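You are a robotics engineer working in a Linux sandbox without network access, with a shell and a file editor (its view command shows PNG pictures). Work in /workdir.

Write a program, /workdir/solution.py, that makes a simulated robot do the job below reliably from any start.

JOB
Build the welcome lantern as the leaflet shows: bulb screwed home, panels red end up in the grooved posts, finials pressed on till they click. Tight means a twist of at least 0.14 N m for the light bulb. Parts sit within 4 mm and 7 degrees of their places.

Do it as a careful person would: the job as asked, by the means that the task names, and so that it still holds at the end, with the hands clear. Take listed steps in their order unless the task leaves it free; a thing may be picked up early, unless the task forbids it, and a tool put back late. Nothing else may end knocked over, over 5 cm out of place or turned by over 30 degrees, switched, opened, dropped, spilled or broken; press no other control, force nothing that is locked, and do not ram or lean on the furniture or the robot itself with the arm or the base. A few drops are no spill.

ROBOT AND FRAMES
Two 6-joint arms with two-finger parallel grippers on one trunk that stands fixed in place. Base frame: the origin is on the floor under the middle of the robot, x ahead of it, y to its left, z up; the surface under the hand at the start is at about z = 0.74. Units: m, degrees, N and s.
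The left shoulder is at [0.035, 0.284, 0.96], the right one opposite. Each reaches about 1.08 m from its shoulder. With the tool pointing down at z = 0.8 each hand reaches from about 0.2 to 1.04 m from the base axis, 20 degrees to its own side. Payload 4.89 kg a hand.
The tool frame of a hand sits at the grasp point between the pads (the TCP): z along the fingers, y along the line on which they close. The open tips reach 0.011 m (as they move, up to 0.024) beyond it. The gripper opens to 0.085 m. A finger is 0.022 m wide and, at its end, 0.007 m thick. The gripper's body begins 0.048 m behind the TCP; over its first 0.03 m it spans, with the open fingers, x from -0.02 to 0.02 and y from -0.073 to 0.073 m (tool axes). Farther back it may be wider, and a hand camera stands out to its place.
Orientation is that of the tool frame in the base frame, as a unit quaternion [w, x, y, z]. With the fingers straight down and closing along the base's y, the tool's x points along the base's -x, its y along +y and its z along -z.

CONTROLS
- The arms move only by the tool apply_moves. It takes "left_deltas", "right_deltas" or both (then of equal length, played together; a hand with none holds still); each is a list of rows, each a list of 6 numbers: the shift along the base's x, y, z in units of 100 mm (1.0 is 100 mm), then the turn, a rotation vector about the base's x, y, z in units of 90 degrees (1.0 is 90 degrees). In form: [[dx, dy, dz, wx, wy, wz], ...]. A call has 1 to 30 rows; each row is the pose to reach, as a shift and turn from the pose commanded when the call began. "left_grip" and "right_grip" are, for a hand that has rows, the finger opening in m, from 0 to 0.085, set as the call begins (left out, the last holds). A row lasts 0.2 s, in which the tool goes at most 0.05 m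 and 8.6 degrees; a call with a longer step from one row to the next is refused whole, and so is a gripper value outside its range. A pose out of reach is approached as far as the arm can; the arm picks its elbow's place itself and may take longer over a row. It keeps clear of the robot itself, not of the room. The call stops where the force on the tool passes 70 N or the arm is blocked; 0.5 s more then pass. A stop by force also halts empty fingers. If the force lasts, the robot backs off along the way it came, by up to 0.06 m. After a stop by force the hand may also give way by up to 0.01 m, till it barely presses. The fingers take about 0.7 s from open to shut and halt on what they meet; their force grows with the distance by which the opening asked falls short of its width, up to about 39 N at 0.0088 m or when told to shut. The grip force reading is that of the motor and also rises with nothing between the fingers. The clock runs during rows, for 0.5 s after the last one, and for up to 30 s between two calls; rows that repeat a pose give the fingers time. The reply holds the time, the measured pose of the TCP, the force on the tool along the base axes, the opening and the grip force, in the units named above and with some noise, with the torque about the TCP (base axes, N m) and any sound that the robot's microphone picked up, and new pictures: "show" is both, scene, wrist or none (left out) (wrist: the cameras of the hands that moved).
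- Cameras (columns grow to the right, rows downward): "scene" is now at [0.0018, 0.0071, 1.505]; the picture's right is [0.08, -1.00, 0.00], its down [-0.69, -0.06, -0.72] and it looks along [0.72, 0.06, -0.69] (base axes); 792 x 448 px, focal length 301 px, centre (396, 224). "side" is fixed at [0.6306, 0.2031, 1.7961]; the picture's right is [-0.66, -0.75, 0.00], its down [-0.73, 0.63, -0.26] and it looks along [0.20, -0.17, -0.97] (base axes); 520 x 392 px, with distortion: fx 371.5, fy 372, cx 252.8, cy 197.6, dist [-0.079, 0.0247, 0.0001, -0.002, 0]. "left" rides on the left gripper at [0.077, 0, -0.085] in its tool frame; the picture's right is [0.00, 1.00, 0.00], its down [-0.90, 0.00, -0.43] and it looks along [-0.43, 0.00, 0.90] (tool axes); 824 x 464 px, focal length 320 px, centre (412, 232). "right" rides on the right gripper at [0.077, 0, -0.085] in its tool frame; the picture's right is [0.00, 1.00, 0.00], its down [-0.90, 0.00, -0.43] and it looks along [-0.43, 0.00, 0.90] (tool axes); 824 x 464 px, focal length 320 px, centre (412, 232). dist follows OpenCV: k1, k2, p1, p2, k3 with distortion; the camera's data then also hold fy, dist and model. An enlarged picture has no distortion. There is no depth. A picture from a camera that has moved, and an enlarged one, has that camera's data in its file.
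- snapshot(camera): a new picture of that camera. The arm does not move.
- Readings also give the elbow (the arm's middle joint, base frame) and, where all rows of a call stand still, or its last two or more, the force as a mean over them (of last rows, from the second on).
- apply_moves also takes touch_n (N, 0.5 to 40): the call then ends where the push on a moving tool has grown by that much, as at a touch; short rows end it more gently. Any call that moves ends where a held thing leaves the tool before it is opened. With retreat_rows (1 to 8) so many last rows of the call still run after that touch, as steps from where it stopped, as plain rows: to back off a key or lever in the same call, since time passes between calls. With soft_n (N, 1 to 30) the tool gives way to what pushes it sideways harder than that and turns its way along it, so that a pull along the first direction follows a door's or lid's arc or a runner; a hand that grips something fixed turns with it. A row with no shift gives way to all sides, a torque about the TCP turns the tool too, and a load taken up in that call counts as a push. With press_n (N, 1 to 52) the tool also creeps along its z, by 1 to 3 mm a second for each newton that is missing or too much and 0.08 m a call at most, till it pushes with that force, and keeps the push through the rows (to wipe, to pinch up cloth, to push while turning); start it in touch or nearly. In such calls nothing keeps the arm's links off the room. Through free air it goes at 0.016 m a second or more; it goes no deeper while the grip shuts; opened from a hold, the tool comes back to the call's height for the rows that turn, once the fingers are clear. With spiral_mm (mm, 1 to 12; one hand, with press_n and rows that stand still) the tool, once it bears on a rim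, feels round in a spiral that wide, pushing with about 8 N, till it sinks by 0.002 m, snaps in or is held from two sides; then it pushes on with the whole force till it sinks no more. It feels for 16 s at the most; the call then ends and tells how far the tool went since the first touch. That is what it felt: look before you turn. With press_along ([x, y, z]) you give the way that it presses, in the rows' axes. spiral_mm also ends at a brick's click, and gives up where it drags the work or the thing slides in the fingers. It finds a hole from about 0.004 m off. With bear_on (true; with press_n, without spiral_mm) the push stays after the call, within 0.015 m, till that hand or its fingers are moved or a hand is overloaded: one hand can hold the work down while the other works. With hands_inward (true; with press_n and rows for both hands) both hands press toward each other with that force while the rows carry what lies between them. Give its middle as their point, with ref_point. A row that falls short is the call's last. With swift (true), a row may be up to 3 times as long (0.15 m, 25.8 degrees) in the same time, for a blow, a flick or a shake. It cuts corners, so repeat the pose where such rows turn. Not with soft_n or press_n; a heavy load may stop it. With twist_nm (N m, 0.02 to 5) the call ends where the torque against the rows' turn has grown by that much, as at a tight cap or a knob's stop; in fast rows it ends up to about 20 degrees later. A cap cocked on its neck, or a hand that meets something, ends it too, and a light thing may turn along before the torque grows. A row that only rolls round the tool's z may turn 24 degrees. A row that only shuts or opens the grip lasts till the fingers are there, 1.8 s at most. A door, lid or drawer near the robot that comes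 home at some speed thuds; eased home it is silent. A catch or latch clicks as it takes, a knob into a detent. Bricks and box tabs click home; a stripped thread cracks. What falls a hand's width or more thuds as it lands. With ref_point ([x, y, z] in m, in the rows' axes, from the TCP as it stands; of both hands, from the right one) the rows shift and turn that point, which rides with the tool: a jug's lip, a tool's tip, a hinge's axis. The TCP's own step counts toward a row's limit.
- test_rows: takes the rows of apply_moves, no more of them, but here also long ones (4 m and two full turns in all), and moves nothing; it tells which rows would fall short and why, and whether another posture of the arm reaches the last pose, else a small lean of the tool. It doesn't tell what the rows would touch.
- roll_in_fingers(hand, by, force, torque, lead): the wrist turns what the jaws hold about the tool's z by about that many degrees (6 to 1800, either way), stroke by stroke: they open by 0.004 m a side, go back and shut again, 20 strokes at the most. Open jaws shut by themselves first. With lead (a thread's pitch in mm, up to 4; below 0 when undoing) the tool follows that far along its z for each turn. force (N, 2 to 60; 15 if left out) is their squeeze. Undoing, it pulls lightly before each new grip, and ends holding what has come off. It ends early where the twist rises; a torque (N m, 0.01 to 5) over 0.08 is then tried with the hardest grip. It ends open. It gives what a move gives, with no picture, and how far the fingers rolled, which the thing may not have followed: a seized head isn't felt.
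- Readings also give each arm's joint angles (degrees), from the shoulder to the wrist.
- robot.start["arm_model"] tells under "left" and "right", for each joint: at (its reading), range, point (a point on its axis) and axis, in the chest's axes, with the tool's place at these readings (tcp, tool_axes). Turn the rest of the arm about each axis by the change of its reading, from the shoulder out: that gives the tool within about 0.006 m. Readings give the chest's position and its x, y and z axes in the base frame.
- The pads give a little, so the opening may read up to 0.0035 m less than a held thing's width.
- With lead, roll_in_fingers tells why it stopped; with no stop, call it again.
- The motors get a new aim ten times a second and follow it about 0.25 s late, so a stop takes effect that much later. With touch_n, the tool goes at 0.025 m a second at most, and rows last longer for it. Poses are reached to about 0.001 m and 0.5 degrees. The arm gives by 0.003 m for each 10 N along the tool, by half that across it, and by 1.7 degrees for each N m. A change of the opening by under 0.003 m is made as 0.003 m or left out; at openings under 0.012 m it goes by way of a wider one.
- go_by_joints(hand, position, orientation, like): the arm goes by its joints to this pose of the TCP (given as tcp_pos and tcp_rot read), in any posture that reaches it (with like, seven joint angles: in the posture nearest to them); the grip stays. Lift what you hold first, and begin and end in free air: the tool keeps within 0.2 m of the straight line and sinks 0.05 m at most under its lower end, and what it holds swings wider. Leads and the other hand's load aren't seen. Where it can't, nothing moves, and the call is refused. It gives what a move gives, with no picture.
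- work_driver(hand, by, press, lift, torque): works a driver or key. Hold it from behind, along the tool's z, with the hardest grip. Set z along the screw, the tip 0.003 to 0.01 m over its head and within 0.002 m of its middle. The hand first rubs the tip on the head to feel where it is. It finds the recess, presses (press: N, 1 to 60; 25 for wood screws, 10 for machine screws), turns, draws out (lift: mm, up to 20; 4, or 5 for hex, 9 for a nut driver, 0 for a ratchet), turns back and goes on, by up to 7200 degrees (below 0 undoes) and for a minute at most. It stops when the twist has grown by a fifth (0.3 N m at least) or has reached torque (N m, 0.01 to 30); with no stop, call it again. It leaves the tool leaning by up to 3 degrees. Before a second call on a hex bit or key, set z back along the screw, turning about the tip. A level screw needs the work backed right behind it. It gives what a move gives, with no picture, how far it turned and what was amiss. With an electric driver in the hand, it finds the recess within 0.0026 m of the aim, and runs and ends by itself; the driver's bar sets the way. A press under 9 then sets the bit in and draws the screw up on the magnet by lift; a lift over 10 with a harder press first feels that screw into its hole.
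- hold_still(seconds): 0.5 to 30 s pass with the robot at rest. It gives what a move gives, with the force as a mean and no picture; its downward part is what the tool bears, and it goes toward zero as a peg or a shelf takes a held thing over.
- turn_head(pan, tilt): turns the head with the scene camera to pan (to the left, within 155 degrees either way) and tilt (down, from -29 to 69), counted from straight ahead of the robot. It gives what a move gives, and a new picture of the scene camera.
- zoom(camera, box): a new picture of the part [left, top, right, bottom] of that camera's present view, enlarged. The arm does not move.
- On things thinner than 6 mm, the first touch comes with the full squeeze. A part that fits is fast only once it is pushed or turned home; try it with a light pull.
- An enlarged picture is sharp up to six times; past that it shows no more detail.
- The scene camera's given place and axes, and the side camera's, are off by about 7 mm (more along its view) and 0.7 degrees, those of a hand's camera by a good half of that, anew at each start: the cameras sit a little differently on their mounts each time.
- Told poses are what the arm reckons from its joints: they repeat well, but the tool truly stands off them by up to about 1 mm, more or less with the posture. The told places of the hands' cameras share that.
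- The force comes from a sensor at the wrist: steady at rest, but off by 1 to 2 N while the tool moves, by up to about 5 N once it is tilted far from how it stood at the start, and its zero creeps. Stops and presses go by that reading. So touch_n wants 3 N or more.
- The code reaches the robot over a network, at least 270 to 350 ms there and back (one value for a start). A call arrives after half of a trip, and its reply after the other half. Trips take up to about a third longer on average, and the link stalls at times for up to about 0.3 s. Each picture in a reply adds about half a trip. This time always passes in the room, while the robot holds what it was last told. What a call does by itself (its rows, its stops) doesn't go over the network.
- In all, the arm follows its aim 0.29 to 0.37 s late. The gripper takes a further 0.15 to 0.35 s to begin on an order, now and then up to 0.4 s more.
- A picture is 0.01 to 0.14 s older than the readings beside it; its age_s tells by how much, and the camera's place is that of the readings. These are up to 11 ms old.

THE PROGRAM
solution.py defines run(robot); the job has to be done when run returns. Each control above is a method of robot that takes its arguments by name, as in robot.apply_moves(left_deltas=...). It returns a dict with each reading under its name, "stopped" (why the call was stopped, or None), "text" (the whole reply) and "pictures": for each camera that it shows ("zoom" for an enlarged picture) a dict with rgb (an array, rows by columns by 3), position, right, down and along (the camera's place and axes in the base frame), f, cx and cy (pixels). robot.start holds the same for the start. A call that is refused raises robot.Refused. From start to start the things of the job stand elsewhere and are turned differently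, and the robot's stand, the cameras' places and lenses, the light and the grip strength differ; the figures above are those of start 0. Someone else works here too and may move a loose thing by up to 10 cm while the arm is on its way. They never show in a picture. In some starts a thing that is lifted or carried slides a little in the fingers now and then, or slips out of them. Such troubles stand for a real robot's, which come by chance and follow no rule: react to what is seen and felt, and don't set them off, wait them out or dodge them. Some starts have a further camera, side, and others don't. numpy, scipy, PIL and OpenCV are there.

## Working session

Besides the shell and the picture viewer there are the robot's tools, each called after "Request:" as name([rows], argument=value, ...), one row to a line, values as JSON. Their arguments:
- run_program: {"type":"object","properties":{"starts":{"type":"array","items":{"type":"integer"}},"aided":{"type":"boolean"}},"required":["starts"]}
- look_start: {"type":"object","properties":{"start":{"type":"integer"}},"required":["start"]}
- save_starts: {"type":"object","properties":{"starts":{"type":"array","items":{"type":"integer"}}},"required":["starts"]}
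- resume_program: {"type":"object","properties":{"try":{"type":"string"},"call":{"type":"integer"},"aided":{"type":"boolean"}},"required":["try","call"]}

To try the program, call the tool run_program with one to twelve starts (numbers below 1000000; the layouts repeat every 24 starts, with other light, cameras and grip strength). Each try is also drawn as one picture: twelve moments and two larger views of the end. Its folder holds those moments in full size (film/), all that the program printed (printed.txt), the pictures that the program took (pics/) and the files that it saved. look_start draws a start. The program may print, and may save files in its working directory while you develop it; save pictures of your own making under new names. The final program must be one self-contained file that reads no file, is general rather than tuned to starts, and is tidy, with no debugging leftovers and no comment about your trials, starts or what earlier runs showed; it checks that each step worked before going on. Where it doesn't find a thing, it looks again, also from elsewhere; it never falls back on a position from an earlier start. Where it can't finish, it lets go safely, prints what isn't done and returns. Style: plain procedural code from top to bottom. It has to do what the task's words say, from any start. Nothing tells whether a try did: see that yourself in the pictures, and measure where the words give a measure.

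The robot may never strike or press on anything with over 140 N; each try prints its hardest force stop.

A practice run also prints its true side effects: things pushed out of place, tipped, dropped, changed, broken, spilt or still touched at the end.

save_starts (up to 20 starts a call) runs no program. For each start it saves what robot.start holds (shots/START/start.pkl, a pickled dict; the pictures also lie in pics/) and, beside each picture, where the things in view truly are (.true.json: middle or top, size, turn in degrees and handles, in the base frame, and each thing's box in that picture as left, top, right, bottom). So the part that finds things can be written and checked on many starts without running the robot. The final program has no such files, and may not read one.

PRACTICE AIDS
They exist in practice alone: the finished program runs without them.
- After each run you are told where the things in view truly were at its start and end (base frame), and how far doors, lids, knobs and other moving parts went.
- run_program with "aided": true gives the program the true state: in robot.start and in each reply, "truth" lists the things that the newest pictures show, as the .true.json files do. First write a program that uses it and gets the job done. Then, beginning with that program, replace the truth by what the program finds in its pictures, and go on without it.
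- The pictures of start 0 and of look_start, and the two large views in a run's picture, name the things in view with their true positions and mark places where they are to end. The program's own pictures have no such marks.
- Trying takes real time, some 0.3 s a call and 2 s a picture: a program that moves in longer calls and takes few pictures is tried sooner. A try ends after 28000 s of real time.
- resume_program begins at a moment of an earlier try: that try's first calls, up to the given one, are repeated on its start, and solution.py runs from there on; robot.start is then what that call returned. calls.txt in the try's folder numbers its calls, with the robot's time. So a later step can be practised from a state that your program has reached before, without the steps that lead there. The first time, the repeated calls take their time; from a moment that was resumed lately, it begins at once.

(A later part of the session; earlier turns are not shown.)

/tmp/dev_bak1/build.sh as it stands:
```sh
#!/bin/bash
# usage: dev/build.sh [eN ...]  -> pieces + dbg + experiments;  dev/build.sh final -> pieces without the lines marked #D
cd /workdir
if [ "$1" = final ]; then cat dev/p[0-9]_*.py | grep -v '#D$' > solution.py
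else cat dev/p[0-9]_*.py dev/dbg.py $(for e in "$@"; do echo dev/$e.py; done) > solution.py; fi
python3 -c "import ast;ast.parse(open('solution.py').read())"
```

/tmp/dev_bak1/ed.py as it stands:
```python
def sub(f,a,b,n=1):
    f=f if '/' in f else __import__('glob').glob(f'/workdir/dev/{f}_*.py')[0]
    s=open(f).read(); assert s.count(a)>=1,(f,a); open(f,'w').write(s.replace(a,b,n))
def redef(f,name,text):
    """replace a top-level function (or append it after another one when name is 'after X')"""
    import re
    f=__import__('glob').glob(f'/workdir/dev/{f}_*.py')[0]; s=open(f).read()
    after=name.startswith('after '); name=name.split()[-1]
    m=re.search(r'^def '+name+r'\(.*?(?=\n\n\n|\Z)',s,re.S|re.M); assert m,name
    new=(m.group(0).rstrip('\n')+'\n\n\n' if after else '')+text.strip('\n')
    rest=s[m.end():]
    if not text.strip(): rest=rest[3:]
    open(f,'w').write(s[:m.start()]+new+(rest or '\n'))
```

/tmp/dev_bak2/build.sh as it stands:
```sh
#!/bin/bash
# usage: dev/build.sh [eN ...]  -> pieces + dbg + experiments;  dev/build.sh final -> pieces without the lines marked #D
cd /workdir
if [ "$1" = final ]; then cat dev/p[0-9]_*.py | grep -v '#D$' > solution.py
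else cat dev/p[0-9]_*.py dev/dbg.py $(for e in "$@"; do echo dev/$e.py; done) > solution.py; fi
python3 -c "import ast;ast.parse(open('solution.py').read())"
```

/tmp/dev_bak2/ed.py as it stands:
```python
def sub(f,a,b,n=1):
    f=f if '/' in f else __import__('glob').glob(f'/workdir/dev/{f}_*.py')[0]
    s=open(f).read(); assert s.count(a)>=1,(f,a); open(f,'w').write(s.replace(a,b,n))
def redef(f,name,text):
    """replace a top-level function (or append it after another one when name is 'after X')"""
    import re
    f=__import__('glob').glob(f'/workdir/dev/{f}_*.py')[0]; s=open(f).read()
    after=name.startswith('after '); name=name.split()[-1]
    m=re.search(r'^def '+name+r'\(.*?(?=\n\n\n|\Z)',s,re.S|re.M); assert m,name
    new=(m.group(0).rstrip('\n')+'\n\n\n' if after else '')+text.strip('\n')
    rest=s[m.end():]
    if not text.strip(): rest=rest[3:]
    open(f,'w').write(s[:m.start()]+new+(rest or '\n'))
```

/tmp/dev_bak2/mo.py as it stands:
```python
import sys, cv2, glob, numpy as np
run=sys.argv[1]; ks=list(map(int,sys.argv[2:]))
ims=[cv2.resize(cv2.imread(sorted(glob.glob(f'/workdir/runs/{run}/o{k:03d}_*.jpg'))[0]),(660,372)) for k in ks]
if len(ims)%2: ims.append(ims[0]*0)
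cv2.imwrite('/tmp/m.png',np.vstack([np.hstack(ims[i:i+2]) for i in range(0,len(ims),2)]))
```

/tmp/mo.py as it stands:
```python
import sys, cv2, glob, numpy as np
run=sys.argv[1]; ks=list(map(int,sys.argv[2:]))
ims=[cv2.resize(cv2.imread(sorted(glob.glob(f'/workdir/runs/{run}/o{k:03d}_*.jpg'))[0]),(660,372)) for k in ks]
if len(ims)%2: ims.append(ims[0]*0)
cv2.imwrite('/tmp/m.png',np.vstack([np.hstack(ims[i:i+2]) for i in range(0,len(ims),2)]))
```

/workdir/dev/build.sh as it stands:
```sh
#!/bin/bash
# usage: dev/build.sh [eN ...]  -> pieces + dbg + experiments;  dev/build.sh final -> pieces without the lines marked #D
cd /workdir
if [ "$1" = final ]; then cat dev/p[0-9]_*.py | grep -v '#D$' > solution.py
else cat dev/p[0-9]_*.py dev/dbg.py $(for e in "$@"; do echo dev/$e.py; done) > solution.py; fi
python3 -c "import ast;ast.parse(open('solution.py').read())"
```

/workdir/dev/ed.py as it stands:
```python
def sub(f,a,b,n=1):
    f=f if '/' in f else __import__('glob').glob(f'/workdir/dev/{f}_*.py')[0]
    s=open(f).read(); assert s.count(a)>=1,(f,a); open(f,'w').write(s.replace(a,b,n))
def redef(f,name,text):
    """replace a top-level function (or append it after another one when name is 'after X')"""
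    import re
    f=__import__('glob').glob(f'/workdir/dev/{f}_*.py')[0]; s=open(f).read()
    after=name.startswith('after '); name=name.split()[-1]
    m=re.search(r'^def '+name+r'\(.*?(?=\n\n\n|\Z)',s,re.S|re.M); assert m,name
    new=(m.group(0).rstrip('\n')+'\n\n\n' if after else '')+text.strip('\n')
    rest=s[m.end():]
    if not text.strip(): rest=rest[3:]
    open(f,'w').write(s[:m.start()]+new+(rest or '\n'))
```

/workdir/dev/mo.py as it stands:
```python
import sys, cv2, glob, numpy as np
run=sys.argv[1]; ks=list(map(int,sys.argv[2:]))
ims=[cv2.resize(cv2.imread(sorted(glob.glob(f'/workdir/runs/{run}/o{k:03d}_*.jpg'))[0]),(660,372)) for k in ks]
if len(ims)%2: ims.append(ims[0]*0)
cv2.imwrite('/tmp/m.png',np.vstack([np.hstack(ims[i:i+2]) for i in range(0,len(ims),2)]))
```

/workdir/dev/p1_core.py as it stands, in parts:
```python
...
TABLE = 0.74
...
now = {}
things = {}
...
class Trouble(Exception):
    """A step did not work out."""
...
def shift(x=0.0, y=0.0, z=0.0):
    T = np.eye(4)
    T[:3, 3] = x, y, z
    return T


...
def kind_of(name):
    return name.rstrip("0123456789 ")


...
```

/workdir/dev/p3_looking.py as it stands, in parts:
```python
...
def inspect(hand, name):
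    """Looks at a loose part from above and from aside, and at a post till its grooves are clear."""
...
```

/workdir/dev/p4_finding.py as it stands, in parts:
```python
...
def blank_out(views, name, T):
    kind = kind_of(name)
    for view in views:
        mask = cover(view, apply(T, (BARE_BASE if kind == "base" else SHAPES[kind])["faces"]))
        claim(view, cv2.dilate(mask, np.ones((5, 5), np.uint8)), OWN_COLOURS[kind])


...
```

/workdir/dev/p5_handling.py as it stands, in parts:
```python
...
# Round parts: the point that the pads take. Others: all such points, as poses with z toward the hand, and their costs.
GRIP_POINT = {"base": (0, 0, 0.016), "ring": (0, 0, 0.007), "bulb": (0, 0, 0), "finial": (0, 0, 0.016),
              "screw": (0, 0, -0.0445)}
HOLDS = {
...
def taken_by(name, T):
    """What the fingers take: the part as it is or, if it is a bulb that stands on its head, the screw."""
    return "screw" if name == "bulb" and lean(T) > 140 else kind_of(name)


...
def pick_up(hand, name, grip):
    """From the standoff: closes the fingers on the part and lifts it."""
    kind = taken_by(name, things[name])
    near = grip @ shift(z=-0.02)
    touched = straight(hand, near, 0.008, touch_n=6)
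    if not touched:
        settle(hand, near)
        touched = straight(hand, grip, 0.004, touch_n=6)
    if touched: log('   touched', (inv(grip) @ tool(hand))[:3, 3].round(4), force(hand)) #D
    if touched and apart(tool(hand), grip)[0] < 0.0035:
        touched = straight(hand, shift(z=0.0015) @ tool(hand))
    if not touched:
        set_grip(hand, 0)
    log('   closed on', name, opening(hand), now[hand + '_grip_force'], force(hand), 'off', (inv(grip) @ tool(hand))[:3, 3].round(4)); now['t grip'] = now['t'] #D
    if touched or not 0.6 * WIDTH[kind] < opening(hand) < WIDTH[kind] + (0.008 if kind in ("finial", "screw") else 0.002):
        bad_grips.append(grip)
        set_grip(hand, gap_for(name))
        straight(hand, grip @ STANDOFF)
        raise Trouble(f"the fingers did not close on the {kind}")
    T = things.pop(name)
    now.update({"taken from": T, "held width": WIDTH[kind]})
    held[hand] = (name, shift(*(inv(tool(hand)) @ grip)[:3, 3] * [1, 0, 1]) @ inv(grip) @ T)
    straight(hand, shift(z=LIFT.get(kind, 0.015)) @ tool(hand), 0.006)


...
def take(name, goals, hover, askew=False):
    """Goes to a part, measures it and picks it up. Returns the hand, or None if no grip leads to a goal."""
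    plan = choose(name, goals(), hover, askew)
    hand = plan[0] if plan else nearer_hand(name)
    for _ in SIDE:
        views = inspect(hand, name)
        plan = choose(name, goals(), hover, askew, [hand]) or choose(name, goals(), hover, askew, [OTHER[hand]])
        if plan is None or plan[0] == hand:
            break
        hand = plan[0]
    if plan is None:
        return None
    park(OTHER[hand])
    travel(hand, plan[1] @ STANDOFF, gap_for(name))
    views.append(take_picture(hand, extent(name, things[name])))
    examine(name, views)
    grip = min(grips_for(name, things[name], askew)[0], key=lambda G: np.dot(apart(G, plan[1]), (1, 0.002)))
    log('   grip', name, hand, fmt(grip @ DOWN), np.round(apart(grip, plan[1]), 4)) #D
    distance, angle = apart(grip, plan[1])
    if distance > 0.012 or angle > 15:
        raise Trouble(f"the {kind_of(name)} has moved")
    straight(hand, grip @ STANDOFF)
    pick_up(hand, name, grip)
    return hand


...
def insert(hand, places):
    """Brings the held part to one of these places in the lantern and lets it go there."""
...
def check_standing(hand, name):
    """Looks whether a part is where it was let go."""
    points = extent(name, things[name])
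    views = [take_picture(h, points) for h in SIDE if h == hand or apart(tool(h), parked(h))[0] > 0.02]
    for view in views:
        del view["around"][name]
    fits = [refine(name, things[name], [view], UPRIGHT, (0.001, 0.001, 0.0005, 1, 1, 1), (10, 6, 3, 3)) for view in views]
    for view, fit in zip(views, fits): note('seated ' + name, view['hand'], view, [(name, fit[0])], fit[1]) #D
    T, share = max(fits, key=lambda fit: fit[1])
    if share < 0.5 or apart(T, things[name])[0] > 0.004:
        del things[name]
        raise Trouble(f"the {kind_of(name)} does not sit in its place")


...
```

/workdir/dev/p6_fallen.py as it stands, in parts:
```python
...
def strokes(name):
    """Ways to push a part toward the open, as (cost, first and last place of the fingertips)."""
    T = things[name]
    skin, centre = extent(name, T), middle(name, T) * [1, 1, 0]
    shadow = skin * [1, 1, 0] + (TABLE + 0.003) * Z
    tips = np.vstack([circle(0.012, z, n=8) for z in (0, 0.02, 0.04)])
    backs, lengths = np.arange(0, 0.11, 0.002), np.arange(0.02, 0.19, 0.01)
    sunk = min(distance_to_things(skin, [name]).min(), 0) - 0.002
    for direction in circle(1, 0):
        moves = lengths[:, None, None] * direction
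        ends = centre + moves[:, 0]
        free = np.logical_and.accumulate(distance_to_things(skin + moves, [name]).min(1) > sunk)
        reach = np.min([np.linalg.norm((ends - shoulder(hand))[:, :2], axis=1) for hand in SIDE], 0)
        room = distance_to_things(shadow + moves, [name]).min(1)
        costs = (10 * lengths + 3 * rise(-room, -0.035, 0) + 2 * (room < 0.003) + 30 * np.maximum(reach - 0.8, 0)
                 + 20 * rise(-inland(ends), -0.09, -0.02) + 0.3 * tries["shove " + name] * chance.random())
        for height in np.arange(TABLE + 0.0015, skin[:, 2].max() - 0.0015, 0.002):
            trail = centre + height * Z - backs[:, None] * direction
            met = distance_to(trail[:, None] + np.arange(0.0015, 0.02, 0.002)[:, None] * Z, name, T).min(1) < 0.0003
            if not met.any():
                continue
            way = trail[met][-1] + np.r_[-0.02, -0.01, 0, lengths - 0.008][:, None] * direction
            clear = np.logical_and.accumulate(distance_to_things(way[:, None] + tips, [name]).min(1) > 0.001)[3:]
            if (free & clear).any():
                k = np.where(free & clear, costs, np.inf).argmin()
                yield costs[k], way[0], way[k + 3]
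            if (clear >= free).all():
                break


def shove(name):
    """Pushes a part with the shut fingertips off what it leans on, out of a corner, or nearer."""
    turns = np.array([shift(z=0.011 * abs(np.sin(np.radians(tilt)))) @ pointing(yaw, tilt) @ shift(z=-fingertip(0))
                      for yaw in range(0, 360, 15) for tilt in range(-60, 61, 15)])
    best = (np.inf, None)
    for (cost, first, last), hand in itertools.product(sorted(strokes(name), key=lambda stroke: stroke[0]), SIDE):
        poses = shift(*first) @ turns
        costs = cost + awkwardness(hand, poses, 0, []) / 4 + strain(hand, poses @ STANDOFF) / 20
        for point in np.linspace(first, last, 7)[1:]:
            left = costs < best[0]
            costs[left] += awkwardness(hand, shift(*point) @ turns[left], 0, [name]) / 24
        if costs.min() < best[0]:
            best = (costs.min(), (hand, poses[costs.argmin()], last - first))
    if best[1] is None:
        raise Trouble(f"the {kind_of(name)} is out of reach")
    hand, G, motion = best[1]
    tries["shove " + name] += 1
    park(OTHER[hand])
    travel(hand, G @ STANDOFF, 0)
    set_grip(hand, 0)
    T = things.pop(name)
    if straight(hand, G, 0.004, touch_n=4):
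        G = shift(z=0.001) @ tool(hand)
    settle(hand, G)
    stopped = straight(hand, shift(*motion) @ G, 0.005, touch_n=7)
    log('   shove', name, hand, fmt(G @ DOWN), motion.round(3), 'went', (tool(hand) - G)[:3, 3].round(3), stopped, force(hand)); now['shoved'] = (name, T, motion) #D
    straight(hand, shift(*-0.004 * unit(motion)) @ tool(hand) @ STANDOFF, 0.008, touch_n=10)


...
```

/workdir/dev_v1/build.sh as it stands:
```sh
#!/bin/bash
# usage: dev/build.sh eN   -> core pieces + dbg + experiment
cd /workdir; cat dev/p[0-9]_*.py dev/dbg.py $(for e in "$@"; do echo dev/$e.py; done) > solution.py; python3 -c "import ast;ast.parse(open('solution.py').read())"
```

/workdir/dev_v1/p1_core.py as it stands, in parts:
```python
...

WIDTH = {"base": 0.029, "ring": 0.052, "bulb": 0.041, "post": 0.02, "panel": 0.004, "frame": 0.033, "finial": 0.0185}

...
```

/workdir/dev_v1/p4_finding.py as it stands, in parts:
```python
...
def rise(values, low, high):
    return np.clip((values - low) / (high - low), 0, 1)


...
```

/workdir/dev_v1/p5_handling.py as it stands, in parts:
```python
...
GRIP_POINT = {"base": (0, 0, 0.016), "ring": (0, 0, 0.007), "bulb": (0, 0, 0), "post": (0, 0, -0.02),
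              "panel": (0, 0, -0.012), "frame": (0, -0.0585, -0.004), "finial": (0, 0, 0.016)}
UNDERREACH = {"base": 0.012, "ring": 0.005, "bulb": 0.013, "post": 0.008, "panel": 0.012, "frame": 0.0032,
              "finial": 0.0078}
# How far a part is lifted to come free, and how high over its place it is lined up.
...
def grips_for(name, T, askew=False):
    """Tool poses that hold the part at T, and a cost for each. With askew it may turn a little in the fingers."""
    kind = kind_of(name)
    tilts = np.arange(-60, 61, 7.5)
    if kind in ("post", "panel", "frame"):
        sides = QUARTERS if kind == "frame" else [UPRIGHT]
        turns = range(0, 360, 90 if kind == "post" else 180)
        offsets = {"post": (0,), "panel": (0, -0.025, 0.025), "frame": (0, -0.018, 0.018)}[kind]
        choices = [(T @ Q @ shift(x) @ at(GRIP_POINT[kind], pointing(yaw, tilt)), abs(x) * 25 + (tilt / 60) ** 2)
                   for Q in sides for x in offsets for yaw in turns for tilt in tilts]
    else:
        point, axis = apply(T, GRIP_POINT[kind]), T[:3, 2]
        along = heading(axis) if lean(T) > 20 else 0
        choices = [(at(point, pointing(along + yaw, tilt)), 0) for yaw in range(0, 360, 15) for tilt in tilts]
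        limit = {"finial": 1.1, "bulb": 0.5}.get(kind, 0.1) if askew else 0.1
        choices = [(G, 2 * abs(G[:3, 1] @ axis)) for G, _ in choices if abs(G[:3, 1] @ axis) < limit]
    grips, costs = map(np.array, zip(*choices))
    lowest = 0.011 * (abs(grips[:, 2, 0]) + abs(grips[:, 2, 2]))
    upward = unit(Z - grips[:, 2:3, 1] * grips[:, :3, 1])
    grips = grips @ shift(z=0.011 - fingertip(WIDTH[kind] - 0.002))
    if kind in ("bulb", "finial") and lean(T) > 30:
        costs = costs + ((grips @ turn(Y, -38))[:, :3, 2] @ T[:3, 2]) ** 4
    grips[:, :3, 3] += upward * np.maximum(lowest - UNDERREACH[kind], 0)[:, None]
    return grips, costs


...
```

```bash
cd /workdir && cut -c1-300 runs/030_start79/log.txt; python3 dev/mo.py 030_start79 2 3 4 5
```

```text
[([0.671, 0.096, 0.747], 65.0, 180)]
above [0.2 0.2 0.4] 0.0237 (0.671 0.096 0.848) yaw -180 lean 180>124 [([0.671, 0.096, 0.746], 65.0, 180)]
round [0.4 0.  0.6] 0.0237 (0.670 0.096 0.797) yaw -180 lean 180>-26 [([0.671, 0.096, 0.747], 65.0, 180)]
near [ 0.5 -0.1  0.8] 0.0184 (0.670 0.096 0.798) yaw -180 lean 180>-45 [([0.671, 0.096, 0.746], 65.0, 180)]
shut [0.4 0.  0.5] 0.0115 (0.670 0.096 0.798) yaw -180 lean 180>-45 [([0.634, 0.13, 0.733], 65.0, 177)]
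lifted [ 0.1  0.4 -0.5] 0.0115 (0.671 0.096 0.847) yaw 180 lean 180>124 [([0.595, 0.176, 0.732], 66.0, 177)]
```

View /tmp/m.png

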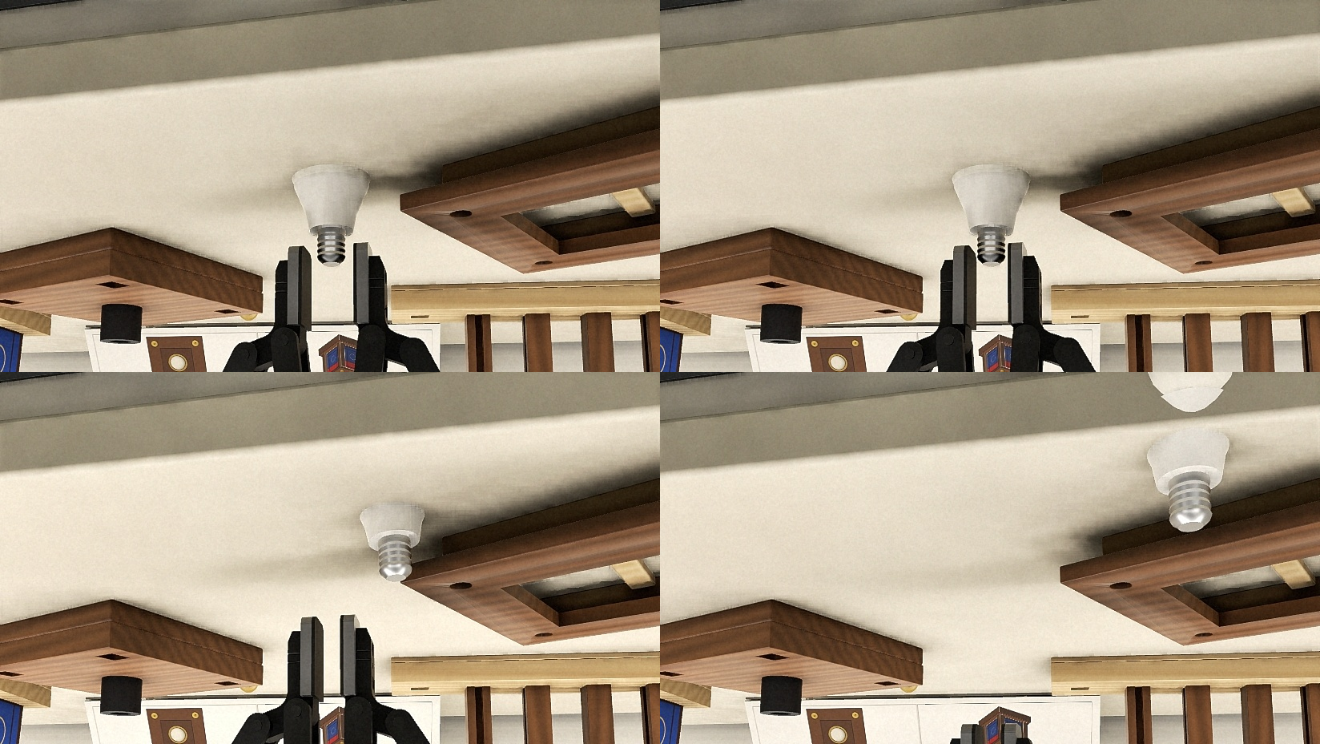

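```bash
cd /workdir
grep -n "screw\"\|taken_by" dev/p*.py | cut -c1-170; cut -c1-170 runs/028_start105/log.txt | grep -v "found finial\|still there\|cand " | head -130
```

```text
dev/p1_core.py:213:WIDTH = {"base": 0.029, "ring": 0.052, "bulb": 0.041, "screw": 0.014, "post": 0.02, "panel": 0.004, "frame": 0.033,
dev/p5_handling.py:10:              "screw": (0, 0, -0.0445)}
dev/p5_handling.py:21:              "finial": 0.0078, "screw": 0.02}
dev/p5_handling.py:24:LIFT = {"post": 0.025, "panel": 0.03, "screw": 0.04}
dev/p5_handling.py:45:def taken_by(name, T):
dev/p5_handling.py:47:    return "screw" if name == "bulb" and lean(T) > 140 else kind_of(name)
dev/p5_handling.py:52:    kind = taken_by(name, T)
dev/p5_handling.py:67:    grips = grips @ shift(z=(0.004 if kind == "screw" else 0.011) - fingertip(WIDTH[kind] - 0.002))
dev/p5_handling.py:140:    kind = taken_by(name, things[name])
dev/p5_handling.py:152:    if touched or not 0.6 * WIDTH[kind] < opening(hand) < WIDTH[kind] + (0.008 if kind in ("finial", "screw") else 0.002):
dev/p5_handling.py:246:    rest = RESTING[kind][int(taken_by(name, T) in ("frame", "screw") or kind == "finial" and lean(T) < 30)]
RESUME /workdir/runs/025_start105/state_236.pkl 541.3
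===== search 541.3
  found bulb (0.690 0.089 0.760) yaw 113 lean 72>113 score 1.30 err [ -8 -11   0] yaw -100 tilt 72
===== bulb 584.4
  7 t 602 examine bulb left (0.690 0.089 0.760) yaw 173 lean 72>173 share 0.77 err [0 0 0] yaw -100 tilt 72
  8 t 607 examine bulb left (0.689 0.090 0.761) yaw 177 lean 72>173 share 0.76 err [0 0 1] yaw -100 tilt 72
  9 t 614 examine bulb left (0.689 0.089 0.761) yaw 178 lean 72>173 share 0.82 err [0 0 1] yaw -100 tilt 72
 10 t 620 examine bulb left (0.690 0.089 0.762) yaw -174 lean 71>173 share 0.73 err [0 0 1] yaw -100 tilt 72
   shove bulb left (0.733 0.078 0.798) yaw 75 lean 30>75 [-0.036  0.021  0.   ] went [-0.036  0.021  0.   ] None [ 1.6  0.9 -0.6]
===== search 647.2
  found bulb (0.674 0.095 0.760) yaw 108 lean 72>108 score 1.26 err [ -9 -12   0] yaw -95 tilt 72
===== bulb 691.7
 17 t 708 examine bulb left (0.674 0.095 0.760) yaw 177 lean 72>177 share 0.79 err [0 0 0] yaw -95 tilt 72
 18 t 714 examine bulb left (0.673 0.095 0.761) yaw -175 lean 72>177 share 0.81 err [0 1 1] yaw -95 tilt 72
 19 t 720 examine bulb left (0.674 0.095 0.761) yaw -174 lean 72>177 share 0.83 err [1 0 1] yaw -95 tilt 72
 20 t 725 examine bulb left (0.675 0.096 0.761) yaw -175 lean 72>177 share 0.76 err [1 1 1] yaw -95 tilt 72
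   shove bulb right (0.716 0.078 0.798) yaw 90 lean 15>90 [-0.028  0.016  0.   ] went [-0.028  0.016 -0.   ] None [-1.5 -0.2  0.8]
===== search 755.4
  found bulb (0.666 0.098 0.760) yaw 175 lean 72>175 score 1.37 err [1 0 0] yaw -94 tilt 72
===== bulb 805.4
 27 t 822 examine bulb left (0.665 0.097 0.760) yaw 179 lean 72>179 share 0.81 err [0 0 0] yaw -94 tilt 72
 28 t 828 examine bulb left (0.664 0.097 0.760) yaw 179 lean 72>179 share 0.78 err [0 0 0] yaw -94 tilt 72
 29 t 833 examine bulb left (0.665 0.098 0.760) yaw 179 lean 72>179 share 0.80 err [1 0 0] yaw -94 tilt 72
 30 t 844 examine bulb left (0.665 0.098 0.760) yaw 179 lean 72>179 share 0.75 err [0 0 0] yaw -94 tilt 72
   shove bulb left (0.614 0.098 0.768) yaw 0 lean 15>180 [0.042 0.    0.   ] went [ 0.042 -0.    -0.001] None [-2.1  1.  -0.5]
===== search 867.8
  found bulb (0.691 0.097 0.760) yaw -176 lean 80>-176 score 1.31 err [1 0 1] yaw -93 tilt 72
===== bulb 911.8
 37 t 928 examine bulb left (0.690 0.098 0.760) yaw 180 lean 72>180 share 0.80 err [0 0 0] yaw -93 tilt 72
 38 t 934 examine bulb left (0.690 0.098 0.760) yaw 180 lean 72>180 share 0.79 err [ 0 -1  0] yaw -93 tilt 72
 39 t 939 examine bulb left (0.691 0.097 0.760) yaw 180 lean 72>180 share 0.78 err [ 0 -1  0] yaw -93 tilt 72
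 40 t 950 examine bulb left (0.690 0.098 0.760) yaw 180 lean 72>180 share 0.77 err [0 0 0] yaw -93 tilt 72
   shove bulb left (0.640 0.098 0.768) yaw 0 lean 15>180 [0.032 0.    0.   ] went [ 0.032 -0.     0.   ] None [-2.7  1.4 -0.2]
===== search 973.9
  found bulb (0.707 0.098 0.760) yaw -176 lean 72>-176 score 1.30 err [0 1 0] yaw -93 tilt 72
===== bulb 1017.7
 47 t1033 examine bulb left (0.706 0.098 0.760) yaw 180 lean 72>180 share 0.79 err [0 0 0] yaw -93 tilt 72
 48 t1039 examine bulb left (0.706 0.097 0.761) yaw 171 lean 72>-180 share 0.79 err [ 0 -1  0] yaw -93 tilt 72
 49 t1044 examine bulb left (0.706 0.097 0.761) yaw 171 lean 72>180 share 0.82 err [ 0 -1  0] yaw -93 tilt 72
 50 t1050 examine bulb left (0.706 0.098 0.760) yaw 180 lean 72>180 share 0.78 err [0 0 0] yaw -93 tilt 72
   shove bulb left (0.657 0.109 0.768) yaw 0 lean 15>180 [ 0.031 -0.008  0.   ] went [ 0.031 -0.007 -0.   ] None [-2.5  0.8 -0.8]
===== search 1072.9
  found bulb (0.723 0.095 0.760) yaw -115 lean 72>-115 score 1.30 err [-8 11  0] yaw -89 tilt 72
===== bulb 1117.3
 57 t1133 examine bulb left (0.723 0.095 0.760) yaw -178 lean 72>-178 share 0.78 err [0 0 0] yaw -89 tilt 72
 58 t1139 examine bulb left (0.723 0.095 0.760) yaw -176 lean 72>-176 share 0.72 err [0 0 0] yaw -89 tilt 72
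 59 t1144 examine bulb left (0.723 0.095 0.760) yaw -177 lean 72>-177 share 0.78 err [-1  0  0] yaw -89 tilt 72
 60 t1150 examine bulb left (0.723 0.095 0.760) yaw -177 lean 72>-177 share 0.75 err [0 0 0] yaw -89 tilt 72
   shove bulb left (0.675 0.113 0.768) yaw -60 lean 15>120 [ 0.031 -0.008  0.   ] went [ 0.031 -0.008 -0.   ] None [-0.9  1.7 -0.3]
===== search 1174.4
  found bulb (0.737 0.091 0.760) yaw -117 lean 72>-117 score 1.23 err [-7 12  0] yaw -91 tilt 72
===== bulb 1218.1
 67 t1235 examine bulb left (0.737 0.092 0.760) yaw -179 lean 72>-179 share 0.78 err [0 0 0] yaw -91 tilt 72
 68 t1241 examine bulb left (0.737 0.092 0.760) yaw -179 lean 72>-179 share 0.74 err [0 1 0] yaw -91 tilt 72
 69 t1246 examine bulb left (0.737 0.092 0.760) yaw -179 lean 72>-179 share 0.78 err [0 0 0] yaw -91 tilt 72
 70 t1257 examine bulb left (0.737 0.092 0.760) yaw -179 lean 72>-179 share 0.78 err [0 0 0] yaw -91 tilt 72
   shove bulb left (0.687 0.092 0.768) yaw 0 lean 15>180 [0.062 0.    0.   ] went [ 0.061  0.    -0.001] None [-2.2  0.8 -0.6]
===== search 1282.5
  found bulb (0.783 0.091 0.760) yaw -179 lean 72>-179 score 1.47 err [ 1 -1  0] yaw -93 tilt 72
===== bulb 1326.0
 77 t1343 examine bulb left (0.782 0.092 0.760) yaw 180 lean 72>180 share 0.82 err [0 0 0] yaw -93 tilt 72
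 78 t1348 examine bulb left (0.782 0.092 0.761) yaw -173 lean 72>179 share 0.81 err [0 0 1] yaw -93 tilt 72
 79 t1354 examine bulb left (0.782 0.092 0.761) yaw -173 lean 72>180 share 0.82 err [0 0 1] yaw -93 tilt 72
 80 t1358 examine bulb left (0.782 0.092 0.760) yaw 180 lean 72>180 share 0.79 err [0 0 0] yaw -93 tilt 72
   shove bulb left (0.743 0.076 0.798) yaw -45 lean 15>135 [0.028 0.016 0.   ] went [0.027 0.016 0.   ] None [-0.6  1.4  0. ]
===== search 1380.2
  found bulb (0.791 0.095 0.762) yaw -163 lean 71>-180 score 1.56 err [ 0 -1  1] yaw -94 tilt 72
===== bulb 1423.9
 87 t1440 examine bulb left (0.791 0.096 0.762) yaw -165 lean 71>178 share 0.83 err [0 0 1] yaw -94 tilt 72
 88 t1445 examine bulb left (0.791 0.096 0.760) yaw 179 lean 72>179 share 0.78 err [ 0 -1  0] yaw -94 tilt 72
 89 t1451 examine bulb left (0.791 0.096 0.760) yaw 178 lean 72>178 share 0.80 err [0 0 0] yaw -94 tilt 72
 90 t1457 examine bulb left (0.791 0.096 0.760) yaw 178 lean 72>178 share 0.78 err [0 0 0] yaw -94 tilt 72
 91 t1464 examine bulb left (0.791 0.096 0.761) yaw -176 lean 72>178 share 0.79 err [-1 -1  1] yaw -94 tilt 72
   grip bulb left (0.789 0.095 0.773) yaw 28 lean 8>-152 [0.0008 0.0708]
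   closed on bulb 0.0425 36.7 [-2.1 -0.2 -0.5] off [0.0003 0.0002 0.0003]
   set down bulb (0.720 0.340 0.760) yaw 173 lean 72>173 left 0.0005
===== bulb 1491.5
 92 t1494 examine bulb left (0.720 0.341 0.760) yaw 175 lean 72>175 share 0.82 err [0 0 0] yaw -97 tilt 72
 93 t1500 examine bulb left (0.720 0.341 0.760) yaw 175 lean 72>175 share 0.72 err [0 0 0] yaw -97 tilt 72
 94 t1507 examine bulb left (0.720 0.341 0.760) yaw 175 lean 72>175 share 0.75 err [ 0 -1  0] yaw -97 tilt 72
   grip bulb left (0.713 0.341 0.772) yaw -5 lean 38>175 [0.0003 0.0002]
   closed on bulb 0.0401 37.8 [-2.5  2.8 -0.5] off [-0.0006  0.0001 -0.0001]
 98 t1534 held bulb right (0.709 -0.011 0.860) yaw -142 lean 5>-58 share 0.79 err [0 0 1] yaw -62 tilt 5
    in-hand [ 1.3 -0.  -1.2] [-3.5 -0.7 -3.4] base [0.4 0.8] cam [-0.2  0.7 -0.1] share 0.86
102 t1552 held bulb right (0.710 -0.009 0.858) yaw -143 lean 0>-102 share 0.80 err [0 0 0] yaw -63 tilt 1
    in-hand [-0.2  0.1 -0.2] [-0.1 -0.   0. ] base [0.  0.1] cam [-0.3  1.2  0.1] share 0.88
   lowered bulb left 0.0008 [ 1.5  1.  -4.3] side [-0.5  0.2  0.8]
103 t1570 seated bulb left (0.711 -0.009 0.839) yaw -142 lean 0>167 share 0.86 err [1 1 1] yaw -62 tilt 0
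104 t1570 seated bulb right (0.709 -0.011 0.839) yaw -142 lean 0>-56 share 0.83 err [-1  0  1] yaw -62 tilt 0
===== bulb fast 1569.6
      > roll_in_fingers 1682.9 the twist at the wrist rose to the torque asked for []
   screwed the twist at the wrist rose to the torque asked for 0.006799999999999917
105 t1687 base again left (0.710 -0.009 0.770) yaw -17 lean 0>0 share 0.95 err [0 0 0] yaw -106 tilt 0
106 t1691 bulb height left (0.710 -0.009 0.830) yaw -17 lean 0>0 share 0.81 err [0 0 0] yaw -95 tilt 0
   bulb height 0.05998164725961852
STATE 334 1698.3
```

```bash
cd /workdir && cp -r dev /tmp/dev_bak3 && python3 - <<'E'
import sys; sys.path.insert(0,'dev')
from ed import *
sub('p1','''WIDTH = {"base": 0.029, "ring": 0.052, "bulb": 0.041, "screw": 0.014, "post": 0.02, "panel": 0.004, "frame": 0.033,
         "finial": 0.0185}''','''WIDTH = {"base": 0.029, "ring": 0.052, "bulb": 0.041, "post": 0.02, "panel": 0.004, "frame": 0.033, "finial": 0.0185}''')
sub('p5',''', "finial": (0, 0, 0.016),
              "screw": (0, 0, -0.0445)}''',''', "finial": (0, 0, 0.016)}''')
sub('p5','''"finial": 0.0078, "screw": 0.02}''','''"finial": 0.0078}''')
sub('p5',''', "screw": 0.04}''','}')
redef('p5','taken_by','')
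sub('p5','kind = taken_by(name, T)','kind = kind_of(name)')
sub('p5','shift(z=(0.004 if kind == "screw" else 0.011) - fingertip','shift(z=0.011 - fingertip')
sub('p5','kind = taken_by(name, things[name])','kind = kind_of(name)')
sub('p5','kind in ("finial", "screw")','kind == "finial"')
sub('p5','taken_by(name, T) in ("frame", "screw") or','kind == "frame" or')
sub('p5','''        views = inspect(hand, name)
''','''        views = inspect(hand, name)
        if name == "bulb" and things[name][2, 3] < TABLE + 0.005:
            raise Trouble("the bulb stands on its head, where it cannot be taken safely")
''')
sub('p6','np.arange(0.02, 0.19, 0.01)','np.arange(0.02, 0.19, 0.01)')
sub('p6','''10 * lengths + 3 * rise(-room, -0.035, 0) + 2 * (room < 0.003)''','''10 * abs(lengths - 0.04) + 4 * rise(-room, -0.05, 0) + 2 * (room < 0.003)''')
sub('p6','    T = things.pop(name)\n    if straight','    del things[name]\n    if straight')
sub('p6',"; now['shoved'] = (name, T, motion)","")
E
grep -n "shoved" dev/*.py | cut -c1-120; cat dev/p4_finding.py
```

```text
# ---------------------------------------------------------------- finding things by their colours

def lattice(xs, ys, zs):
    return np.array(list(itertools.product(xs, ys, zs)), float)


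def border(a, b, z, n=6):
    corners = oblong(a, b, z)
    return np.vstack([np.linspace(p, q, n, endpoint=False) for p, q in zip(corners, np.roll(corners, -1, 0))])


def ball(radius, z=0.0):
    return np.vstack([circle(radius * np.cos(a), z + radius * np.sin(a), n=n) for a, n in ((-0.8, 5), (0, 8), (0.8, 5))])


# What marks each kind: colours that are (weight above zero) or are not to be seen at points of its own frame, in mm.
MARKS = {
    "leaflet": [("paper", 1, lattice([0], np.linspace(-200, 200, 11), [10, 60, 120])),
                ("paper", -0.5, lattice([0], np.linspace(-200, 200, 11), [-10])),
                ("paper", -0.5, lattice([0], [-222, 222], [10, 60, 120]))],
    "base": [("wood", 0.5, border(68, 68, -2)), ("wood", 0.5, border(32, 32, -2, 3)), ("wood", -0.5, border(88, 88, -8))],
    "frame": [("wood", 0.5, border(69, 69, -2)), ("wood", 0.5, border(48, 48, -2)),
              ("wood", -0.3, border(85, 85, -4)), ("wood", -0.3, border(28, 28, -4, 3))],
    "post rack": [("pine", 0.7, border(28, 118, 20, 8)), ("wood", 0.4, lattice([0], np.arange(-100, 101, 10), [70, 130])),
                  ("pine", -0.5, border(46, 136, 12, 8))],
    "panel rack": [("silk", 0.6, lattice([-35, 0, 35], [-75, -25, 25, 75], [115, 50])), ("pine", 0.6, border(54, 94, 22, 8)),
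                   ("pine", -0.5, border(71, 111, 10, 8))],
    "post": [("wood", 0.8, lattice([-6, 6], [-6, 6], np.linspace(-124, -6, 8))),
             ("pine", 0.3, np.vstack([lattice([-4, 4], [-4, 4], [-139]), lattice([0], [0], [7, 12])])),
             ("wood", -0.3, lattice([-18, 18], [-18, 18], np.linspace(-120, -10, 5)))],
    "panel": [("red", 0.5, lattice([-38, -15, 15, 38], [0], [-11, -26, -42])),
              ("blue", 0.5, lattice([-38, -15, 15, 38], [0], [-58, -85, -117]))],
    "ring": [("brass", 1, np.vstack([circle(21, z, n=12) for z in (3, 11)])),
             ("brass", -0.4, circle(37, 7)), ("brass", -0.2, circle(4, 9, n=4))],
    "bulb": [("white", 1, np.vstack([ball(13), circle(5, -22, n=4)])), ("white", -0.7, ball(34))],
    "finial": [("brass", 1, np.vstack([circle(4, z, n=4) for z in (4, 12, 19)])), ("brass", -0.7, ball(25, 12))],
}
# The colours that each kind shows somewhere.
OWN_COLOURS = {"base": "wood", "frame": "wood", "post": "wood pine", "panel": "wood red blue silk", "ring": "brass pine",
               "finial": "brass pine", "bulb": "white", "post rack": "wood pine", "panel rack": "wood pine",
               "spacer": "wood pine", "leaflet": "wood pine brass white red blue silk"}
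PLAN = np.stack(np.meshgrid(np.arange(0.46, 1.25, 0.004), np.arange(-0.8, 0.8, 0.004), [TABLE], indexing="ij"), -1)[:, :, 0]
# Places of the left tool from which its camera sees the table: x, y, z, yaw, tilt, roll. The right ones mirror them.
LOOKOUTS = [(0.7, 0.42, 1.15, 0, 0, 0), (0.92, 0.26, 1.09, -10, 22, 140), (0.72, 0.1, 1.15, 0, 0, 0)]
LARGE_THINGS = ["base", "frame", "panel rack", "post rack"]
NAMES = ["leaflet", *LARGE_THINGS, "ring"] + [
    f"{kind} {k}" for kind in ("panel", "post", "finial") for k in (1, 2, 3, 4)] + ["bulb"]
chance = np.random.default_rng(1)


def robot_mask(view):
    mask = np.ones(view["rgb"].shape[:2], np.float32)
    depths = apply(inv(view["pose"]), view["robot"][:, :3])
    for pixel, depth, radius in zip(project(view, view["robot"][:, :3]), depths, view["robot"][:, 3]):
        if depth[2] > radius + 0.02:
            size = view["f"] * (radius + 0.003) * np.linalg.norm(depth) / depth[2] ** 2
            cv2.circle(mask, tuple(int(v) for v in pixel), int(size), 0, -1)
    return mask


def sort_colours(view):
    """Adds maps of the parts' colours to a view. They are judged against the colour of the table."""
    view["free"] = robot_mask(view)
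    view["claimed"] = {}
    logs = np.log(view["tone"] ** 2 + 8)
    pixels = project(view, PLAN[38:135:2, 60:340:2])
    bare = sample(logs, pixels)[sample(view["free"], pixels, cv2.BORDER_CONSTANT) > 0.99]
    r, g, b = (logs - np.median(bare[bare[:, 1] >= np.percentile(bare[:, 1], 35)], 0)).transpose(2, 0, 1)
    redness, yellowness = r - g, g - b
    red, blue = rise(redness, 0.5, 0.8), rise(-yellowness, 0.15, 0.35)
    plain = rise(g, -0.35, -0.2) * rise(yellowness, -0.05, -0.02) * rise(-yellowness, -0.1, -0.06) * view["free"]
    sums = cv2.blur(cv2.blur(np.dstack([g * plain, yellowness * plain, plain]), (51, 51)), (51, 51))
    smooth = cv2.GaussianBlur(yellowness, (0, 0), 1.5)
    brighter, whiter = g - sums[..., 0] / (sums[..., 2] + 0.01), sums[..., 1] / (sums[..., 2] + 0.01) - smooth
    view["colours"] = {
        "table": rise(g, -0.4, -0.25) * rise(-abs(redness), -0.06, -0.04) * rise(-abs(yellowness), -0.06, -0.04),
        "wood": rise(redness, 0.08, 0.14) * rise(-g, 0.2, 0.35) * rise(1.6 * redness - yellowness, -0.05, 0.03) * (1 - red),
        "pine": rise(yellowness, 0.07, 0.13) * rise(g, -0.7, -0.45) * rise(yellowness - redness, -0.02, 0.04),
        "brass": rise(yellowness - 1.4 * np.maximum(redness, 0), 0.04, 0.16),
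        "paper": rise(-smooth, 0.012, 0.04) * rise(g, -0.2, -0.05),
        "white": rise(whiter, 0.01, 0.03) * rise(brighter, -0.12, 0.02),
        "red": red, "blue": blue, "silk": np.maximum(np.maximum(red, blue), rise(-g, 1.3, 1.8)),
    }
    view["colours"] = {colour: image * view["free"] for colour, image in view["colours"].items()}
    return view


def cover(view, faces):
    """A mask of where these faces lie in the view."""
    mask = np.zeros(view["free"].shape, np.uint8)
    for face in np.clip(project(view, faces), -5000, 5000).round().astype(np.int32):
        cv2.fillConvexPoly(mask, face, 1)
    return mask


def claim(view, mask, colours):
    """Notes that a part of the view shows something known, which accounts for these colours."""
    view["free"] = view["free"] * (1 - mask)
    view["claimed"].update({colour: mask | view["claimed"].get(colour, 0) for colour in colours.split()})


def blank_out(views, name, T):
    kind = kind_of(name)
    for view in views:
        mask = cover(view, apply(T, (BARE_BASE if kind == "base" else SHAPES[kind])["faces"]))
        claim(view, cv2.dilate(mask, np.ones((5, 5), np.uint8)), OWN_COLOURS[kind])


def blank_out_room(view):
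    """Sets aside what the view shows beyond the table's edges."""
    spots = onto_level(view, np.indices(view["free"].shape)[::-1].transpose(1, 2, 0), TABLE)
    on_table = sample(now["table top"], (spots - PLAN[0, 0])[..., 1::-1] / 0.004 + 0.5, cv2.BORDER_CONSTANT) > 0.5
    claim(view, (~on_table).astype(np.uint8), "wood pine brass white")


def votes(views, colour):
    """For each view, where it shows the colour unaccounted for, and where it has a say at all."""
    ballots = []
    for view in views:
        image = view["colours"][colour]
        before = rise(image, 0.75, 1) * (1 - view["free"]) * (1 - view["claimed"].get(colour, 0))
        ballots.append((view, np.dstack([image * view["free"] + before, view["free"] + before])))
    return ballots


def evidence(ballots, points):
    """How clearly the views show a colour at these points."""
    total = sum(sample(image, project(view, points), cv2.BORDER_CONSTANT) for view, image in ballots)
    return (total[..., 0] + 0.15) / (total[..., 1] + 0.6)


def likeness(kind, views):
    """A function that tells, for poses, how well a thing of this kind there would explain the colours."""
    ballots = {colour: votes(views, colour) for colour, _, _ in MARKS[kind]}
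    return lambda poses: sum(weight * evidence(ballots[colour], placed(poses, points / 1000)).mean(1)
                             for colour, weight, points in MARKS[kind])


def improve(kind, merit, poses, spread, rounds=14):
    """A random search that starts from the best of these poses; spread gives its first steps (shift, turn)."""
    centre = np.array(BULK[kind][0][0])
    for k in range(rounds):
        parents = poses[np.argsort(-merit(poses))[:max(3, 30 - 3 * k)]]
        poses = np.repeat(parents, 240 // len(parents), 0)
        steps = chance.normal(size=(len(poses), 6)) * spread * 0.82 ** k
        centres = placed(poses, centre[None])[:, 0] + steps[:, :3]
        poses[:, :3, :3] = Rotation.from_rotvec(steps[:, 3:], degrees=True).as_matrix() @ poses[:, :3, :3]
        poses[:, :3, 3] = centres - poses[:, :3, :3] @ centre
        poses = np.concatenate([parents, poses])
    merits = merit(poses)
    return poses[merits.argmax()], merits.max()


def hot_spots(kind, colour, views, heights, count):
    """The points over the table, at one of these heights, where a colour of this kind is densest."""
    size = np.median(BULK[kind][0][1])
    ballots = votes(views, colour)
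    density = [(evidence(ballots, PLAN + h * Z) - 0.25) * now["table top"] for h in heights]
    density = np.array([cv2.GaussianBlur(np.maximum(d, 0), (0, 0), size * 150) for d in density])
    spots = []
    for _ in range(count):
        level, row, column = np.unravel_index(density.argmax(), density.shape)
        spots.append(PLAN[row, column] + heights[level] * Z)
        density[:, np.linalg.norm(PLAN - PLAN[row, column], axis=2) < size + 0.03] = 0
    return spots


def seats(kind):
    """The poses in which the racks and the lantern may hold a part."""
    poses = [things["base"] @ T for _, T in free_places(kind)] if kind in PLACES and now.get("turn") == kind else []
    if kind == "post":
        poses += [things["post rack"] @ shift(0, y, 0.152) for y in (-0.1, -0.05, 0, 0.05, 0.1)]
    if kind == "panel":
        poses += [things["panel rack"] @ shift(0, y, 0.133) for y in (-0.075, -0.025, 0.025, 0.075)]
    return poses


def vacant(kind, T):
    return all(np.linalg.norm(middle(name, U) - middle(kind, T)) > 0.015
               for name, U in things.items() if kind_of(name) == kind)


def unsteadiness(kind, poses):
    """How far poses are from ones in which a thing could rest: it sinks into others, or lacks support on one side."""
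    def gaps(points):
        return np.minimum(distance_to_things(points, ["spacer"]), distance_to_table(points))

    core = np.vstack([points for _, weight, points in MARKS[kind] if weight > 0]) / 1000
    skin = placed(poses, extent(kind, UPRIGHT))
    outward = (skin - placed(poses, middle(kind, UPRIGHT)[None])) @ circle(1, 0, n=6).T
    lacking = (gaps(skin)[..., None] + np.maximum(-outward, 0)).min(1).max(1)
    return 0.6 * rise(-gaps(placed(poses, core[::len(core) // 12])), 0.001, 0.006).mean(1) + 0.2 * rise(lacking, 0.004, 0.04)


def stray_poses(kind, views, merit):
    """Poses that explain the colours well, at any height and slant, with their merits."""
    size = np.median(BULK[kind][0][1])
    for colour, marks in {colour: points / 1000 for colour, weight, points in MARKS[kind] if weight > 0}.items():
        spots = hot_spots(kind, colour, views, np.arange(0.01, 0.2, 0.012), 3)
        for spot, rest in itertools.product(spots, [RESTING[kind][0], UPRIGHT, None]):
            poses = np.tile(UPRIGHT, (900, 1, 1))
            poses[:, :3, :3] = Rotation.random(900, chance).as_matrix() if rest is None else (
                Rotation.from_euler("z", chance.uniform(0, 2 * np.pi, (900, 1))).as_matrix() @ rest[:3, :3])
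            poses = at(spot - placed(poses, marks)[np.arange(900), chance.integers(len(marks), size=900)], poses)
            tilt = 12 * (rest is None)
            T, value = improve(kind, merit, poses, np.array([size / 6 + 0.006] * 3 + [tilt, tilt, 12]), 16)
            yield T, value - (0.05 if rest is None else 0.025), True


def candidates(kind, views, anyhow):
    """Likely poses of a thing, best first, as (pose, merit, whether it rests otherwise than in a seat or on the table)."""
    colours = likeness(kind, views)

    def merit(poses):
        return colours(poses) - unsteadiness(kind, poses)

    level = np.array([np.median(BULK[kind][0][1]) / 4 + 0.003] * 2 + [0, 0, 0, 8])
    found = [(T, colours(T[None])[0] + 0.05, False) for T in seats(kind) if vacant(kind, T)]
    colour, _, marks = MARKS[kind][0]
    for rank, rest in enumerate(RESTING[kind][:1] if kind == "frame" and not anyhow else RESTING[kind]):
        for spot in hot_spots(kind, colour, views, [apply(rest, marks[0] / 1000)[2]], 5):
            T, value = improve(kind, merit, np.array([shift(*spot[:2], TABLE) @ S @ rest for S in SPINS]), level)
            found.append((T, value - 0.03 * rank, False))
    if anyhow:
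        found += stray_poses(kind, views, merit)
    return sorted(found, key=lambda f: -f[1])


def find(name, views, anyhow):
    """The likeliest pose of a thing, or None. For large things and lost ones the edges have a say beside the colours."""
    kind = kind_of(name)
    found = [f for f in candidates(kind, views, anyhow) if f[1] > (0.27 if anyhow else 0.35)]
    if not found or not anyhow and kind not in LARGE_THINGS:
        if found: log('  found', name, fmt(found[0][0]), 'merit %.2f' % found[0][1], nearest_truth(name, found[0][0], views)) #D
        return found[0][0] if found else None
    sights, tested, best = [dict(view, around=scenery()) for view in views], [], (-1, None)
    for T, merit, askew in found:
        if any(apart(T, U)[0] < 0.006 and lean(inv(T) @ U) < 7 for U in tested):
            continue
        tested.append(T)
        spread = (0.004, 0.004, 0.004 * askew, 4 * askew, 4 * askew, 4)
        T, share = best_fit(name, lookalikes(name, T, askew), sights, UPRIGHT, spread, (X, Y), 0.008, 10)
        doubts = sum(np.linalg.norm(middle(name, T) - middle(other, U)) < 0.006 for other, U in doubted if kind_of(other) == kind)
        log('    cand', name, fmt(T), 'merit %.2f share %.2f' % (merit, share), doubts, nearest_truth(name, T, views)) #D
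        best = max(best, (merit + share - 0.1 * doubts, T), key=lambda b: b[0])
        if len(tested) == (6 if anyhow else 1):
            break
    log('  found', name, fmt(best[1]), 'score %.2f' % best[0], nearest_truth(name, best[1], views)) #D
    return best[1]


def find_table(views):
    """Finds the table's top and the line of its front edge."""
    top = (evidence(votes(views, "table"), PLAN) > 0.4).astype(np.uint8)
    labels, stats = cv2.connectedComponentsWithStats(cv2.morphologyEx(top, cv2.MORPH_OPEN, np.ones((3, 3))))[1:3]
    top = labels == 1 + stats[1:, cv2.CC_STAT_AREA].argmax()
    front = PLAN[top.argmax(0), np.arange(top.shape[1])][75:325]
    x, slope = least_squares(lambda v: v[0] + v[1] * front[:, 1] - front[:, 0], [np.median(front[:, 0]), 0],
                             loss="cauchy", f_scale=0.004).x
    now["table"] = shift(x - 0.002, 0, TABLE) @ turn(Z, -np.degrees(np.arctan(slope)))
    hull = cv2.convexHull(np.argwhere(top)[:, ::-1].astype(np.int32))
    now["table top"] = cv2.fillConvexPoly(np.zeros(top.shape, np.float32), hull, 1)


def enter(views, name, T):
    things[name] = T
    blank_out(views, name, T)


def sorted_views(views):
    """Copies of the views with their colours sorted, and with all that is known blanked out."""
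    views = [sort_colours(dict(view, pose=view["told"] @ mount_error[view["hand"]])) for view in views]
    if "leaflet" not in things:
        find_table(views)
    else:
        for view in views:
            blank_out_room(view)
    for name, T in things.items():
        blank_out(views, name, T)
    return views


def locate(views, names, anyhow=()):
    """Finds in the views those of the named things that are not known. Those named in anyhow may lie in any way."""
    views = sorted_views(views)
    for name in names:
        if name in things:
            continue
        kind = kind_of(name)
        T = find(name, views, name in anyhow)
        if T is None and kind not in PLACES:
            raise Trouble(f"the {kind} is not to be seen")
        if T is None:
            continue
        if kind.endswith("rack") and not mounted:
            things[name], part = T, kind_of(name[:-4])
            poses = np.array(seats(part))
            for k, index in enumerate(np.argsort(-likeness(part, views)(poses))[:4]):
                enter(views, f"{part} {k + 1}", poses[index])
                log('  seat', part, fmt(poses[index]), nearest_truth(part, poses[index], views)) #D
        enter(views, name, T)
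        if kind == "frame" and "spacer" not in things:
            things["spacer"] = at((*T[:2, 3], TABLE), T)
        if kind == "leaflet":
            local = apply(inv(T), PLAN)
            now["table top"] *= (local[..., 0] < 0) | (abs(local[..., 1]) > 0.26)


def look_round(again):
    """Pictures of the whole table from both hands; when it is done again, from somewhat other places."""
    views = []
    for hand, side in SIDE.items():
        park(OTHER[hand])
        for x, y, z, yaw, tilt, roll in LOOKOUTS:
            spot = np.array([x, y * side, z]) + again * chance.uniform((-0.05, -0.06, -0.03), (0, 0.06, 0))
            travel(hand, at(spot, pointing(yaw * side, tilt) @ turn(Z, roll * side)), 0.085)
            views.append(take_picture(hand))
            keepview(views[-1], 'survey') #D
            views[-1]['truth'] = now.get('truth') #D
        park(hand)
    return views
```

```bash
cd /workdir && dev/build.sh
```

```text
(no output)
```

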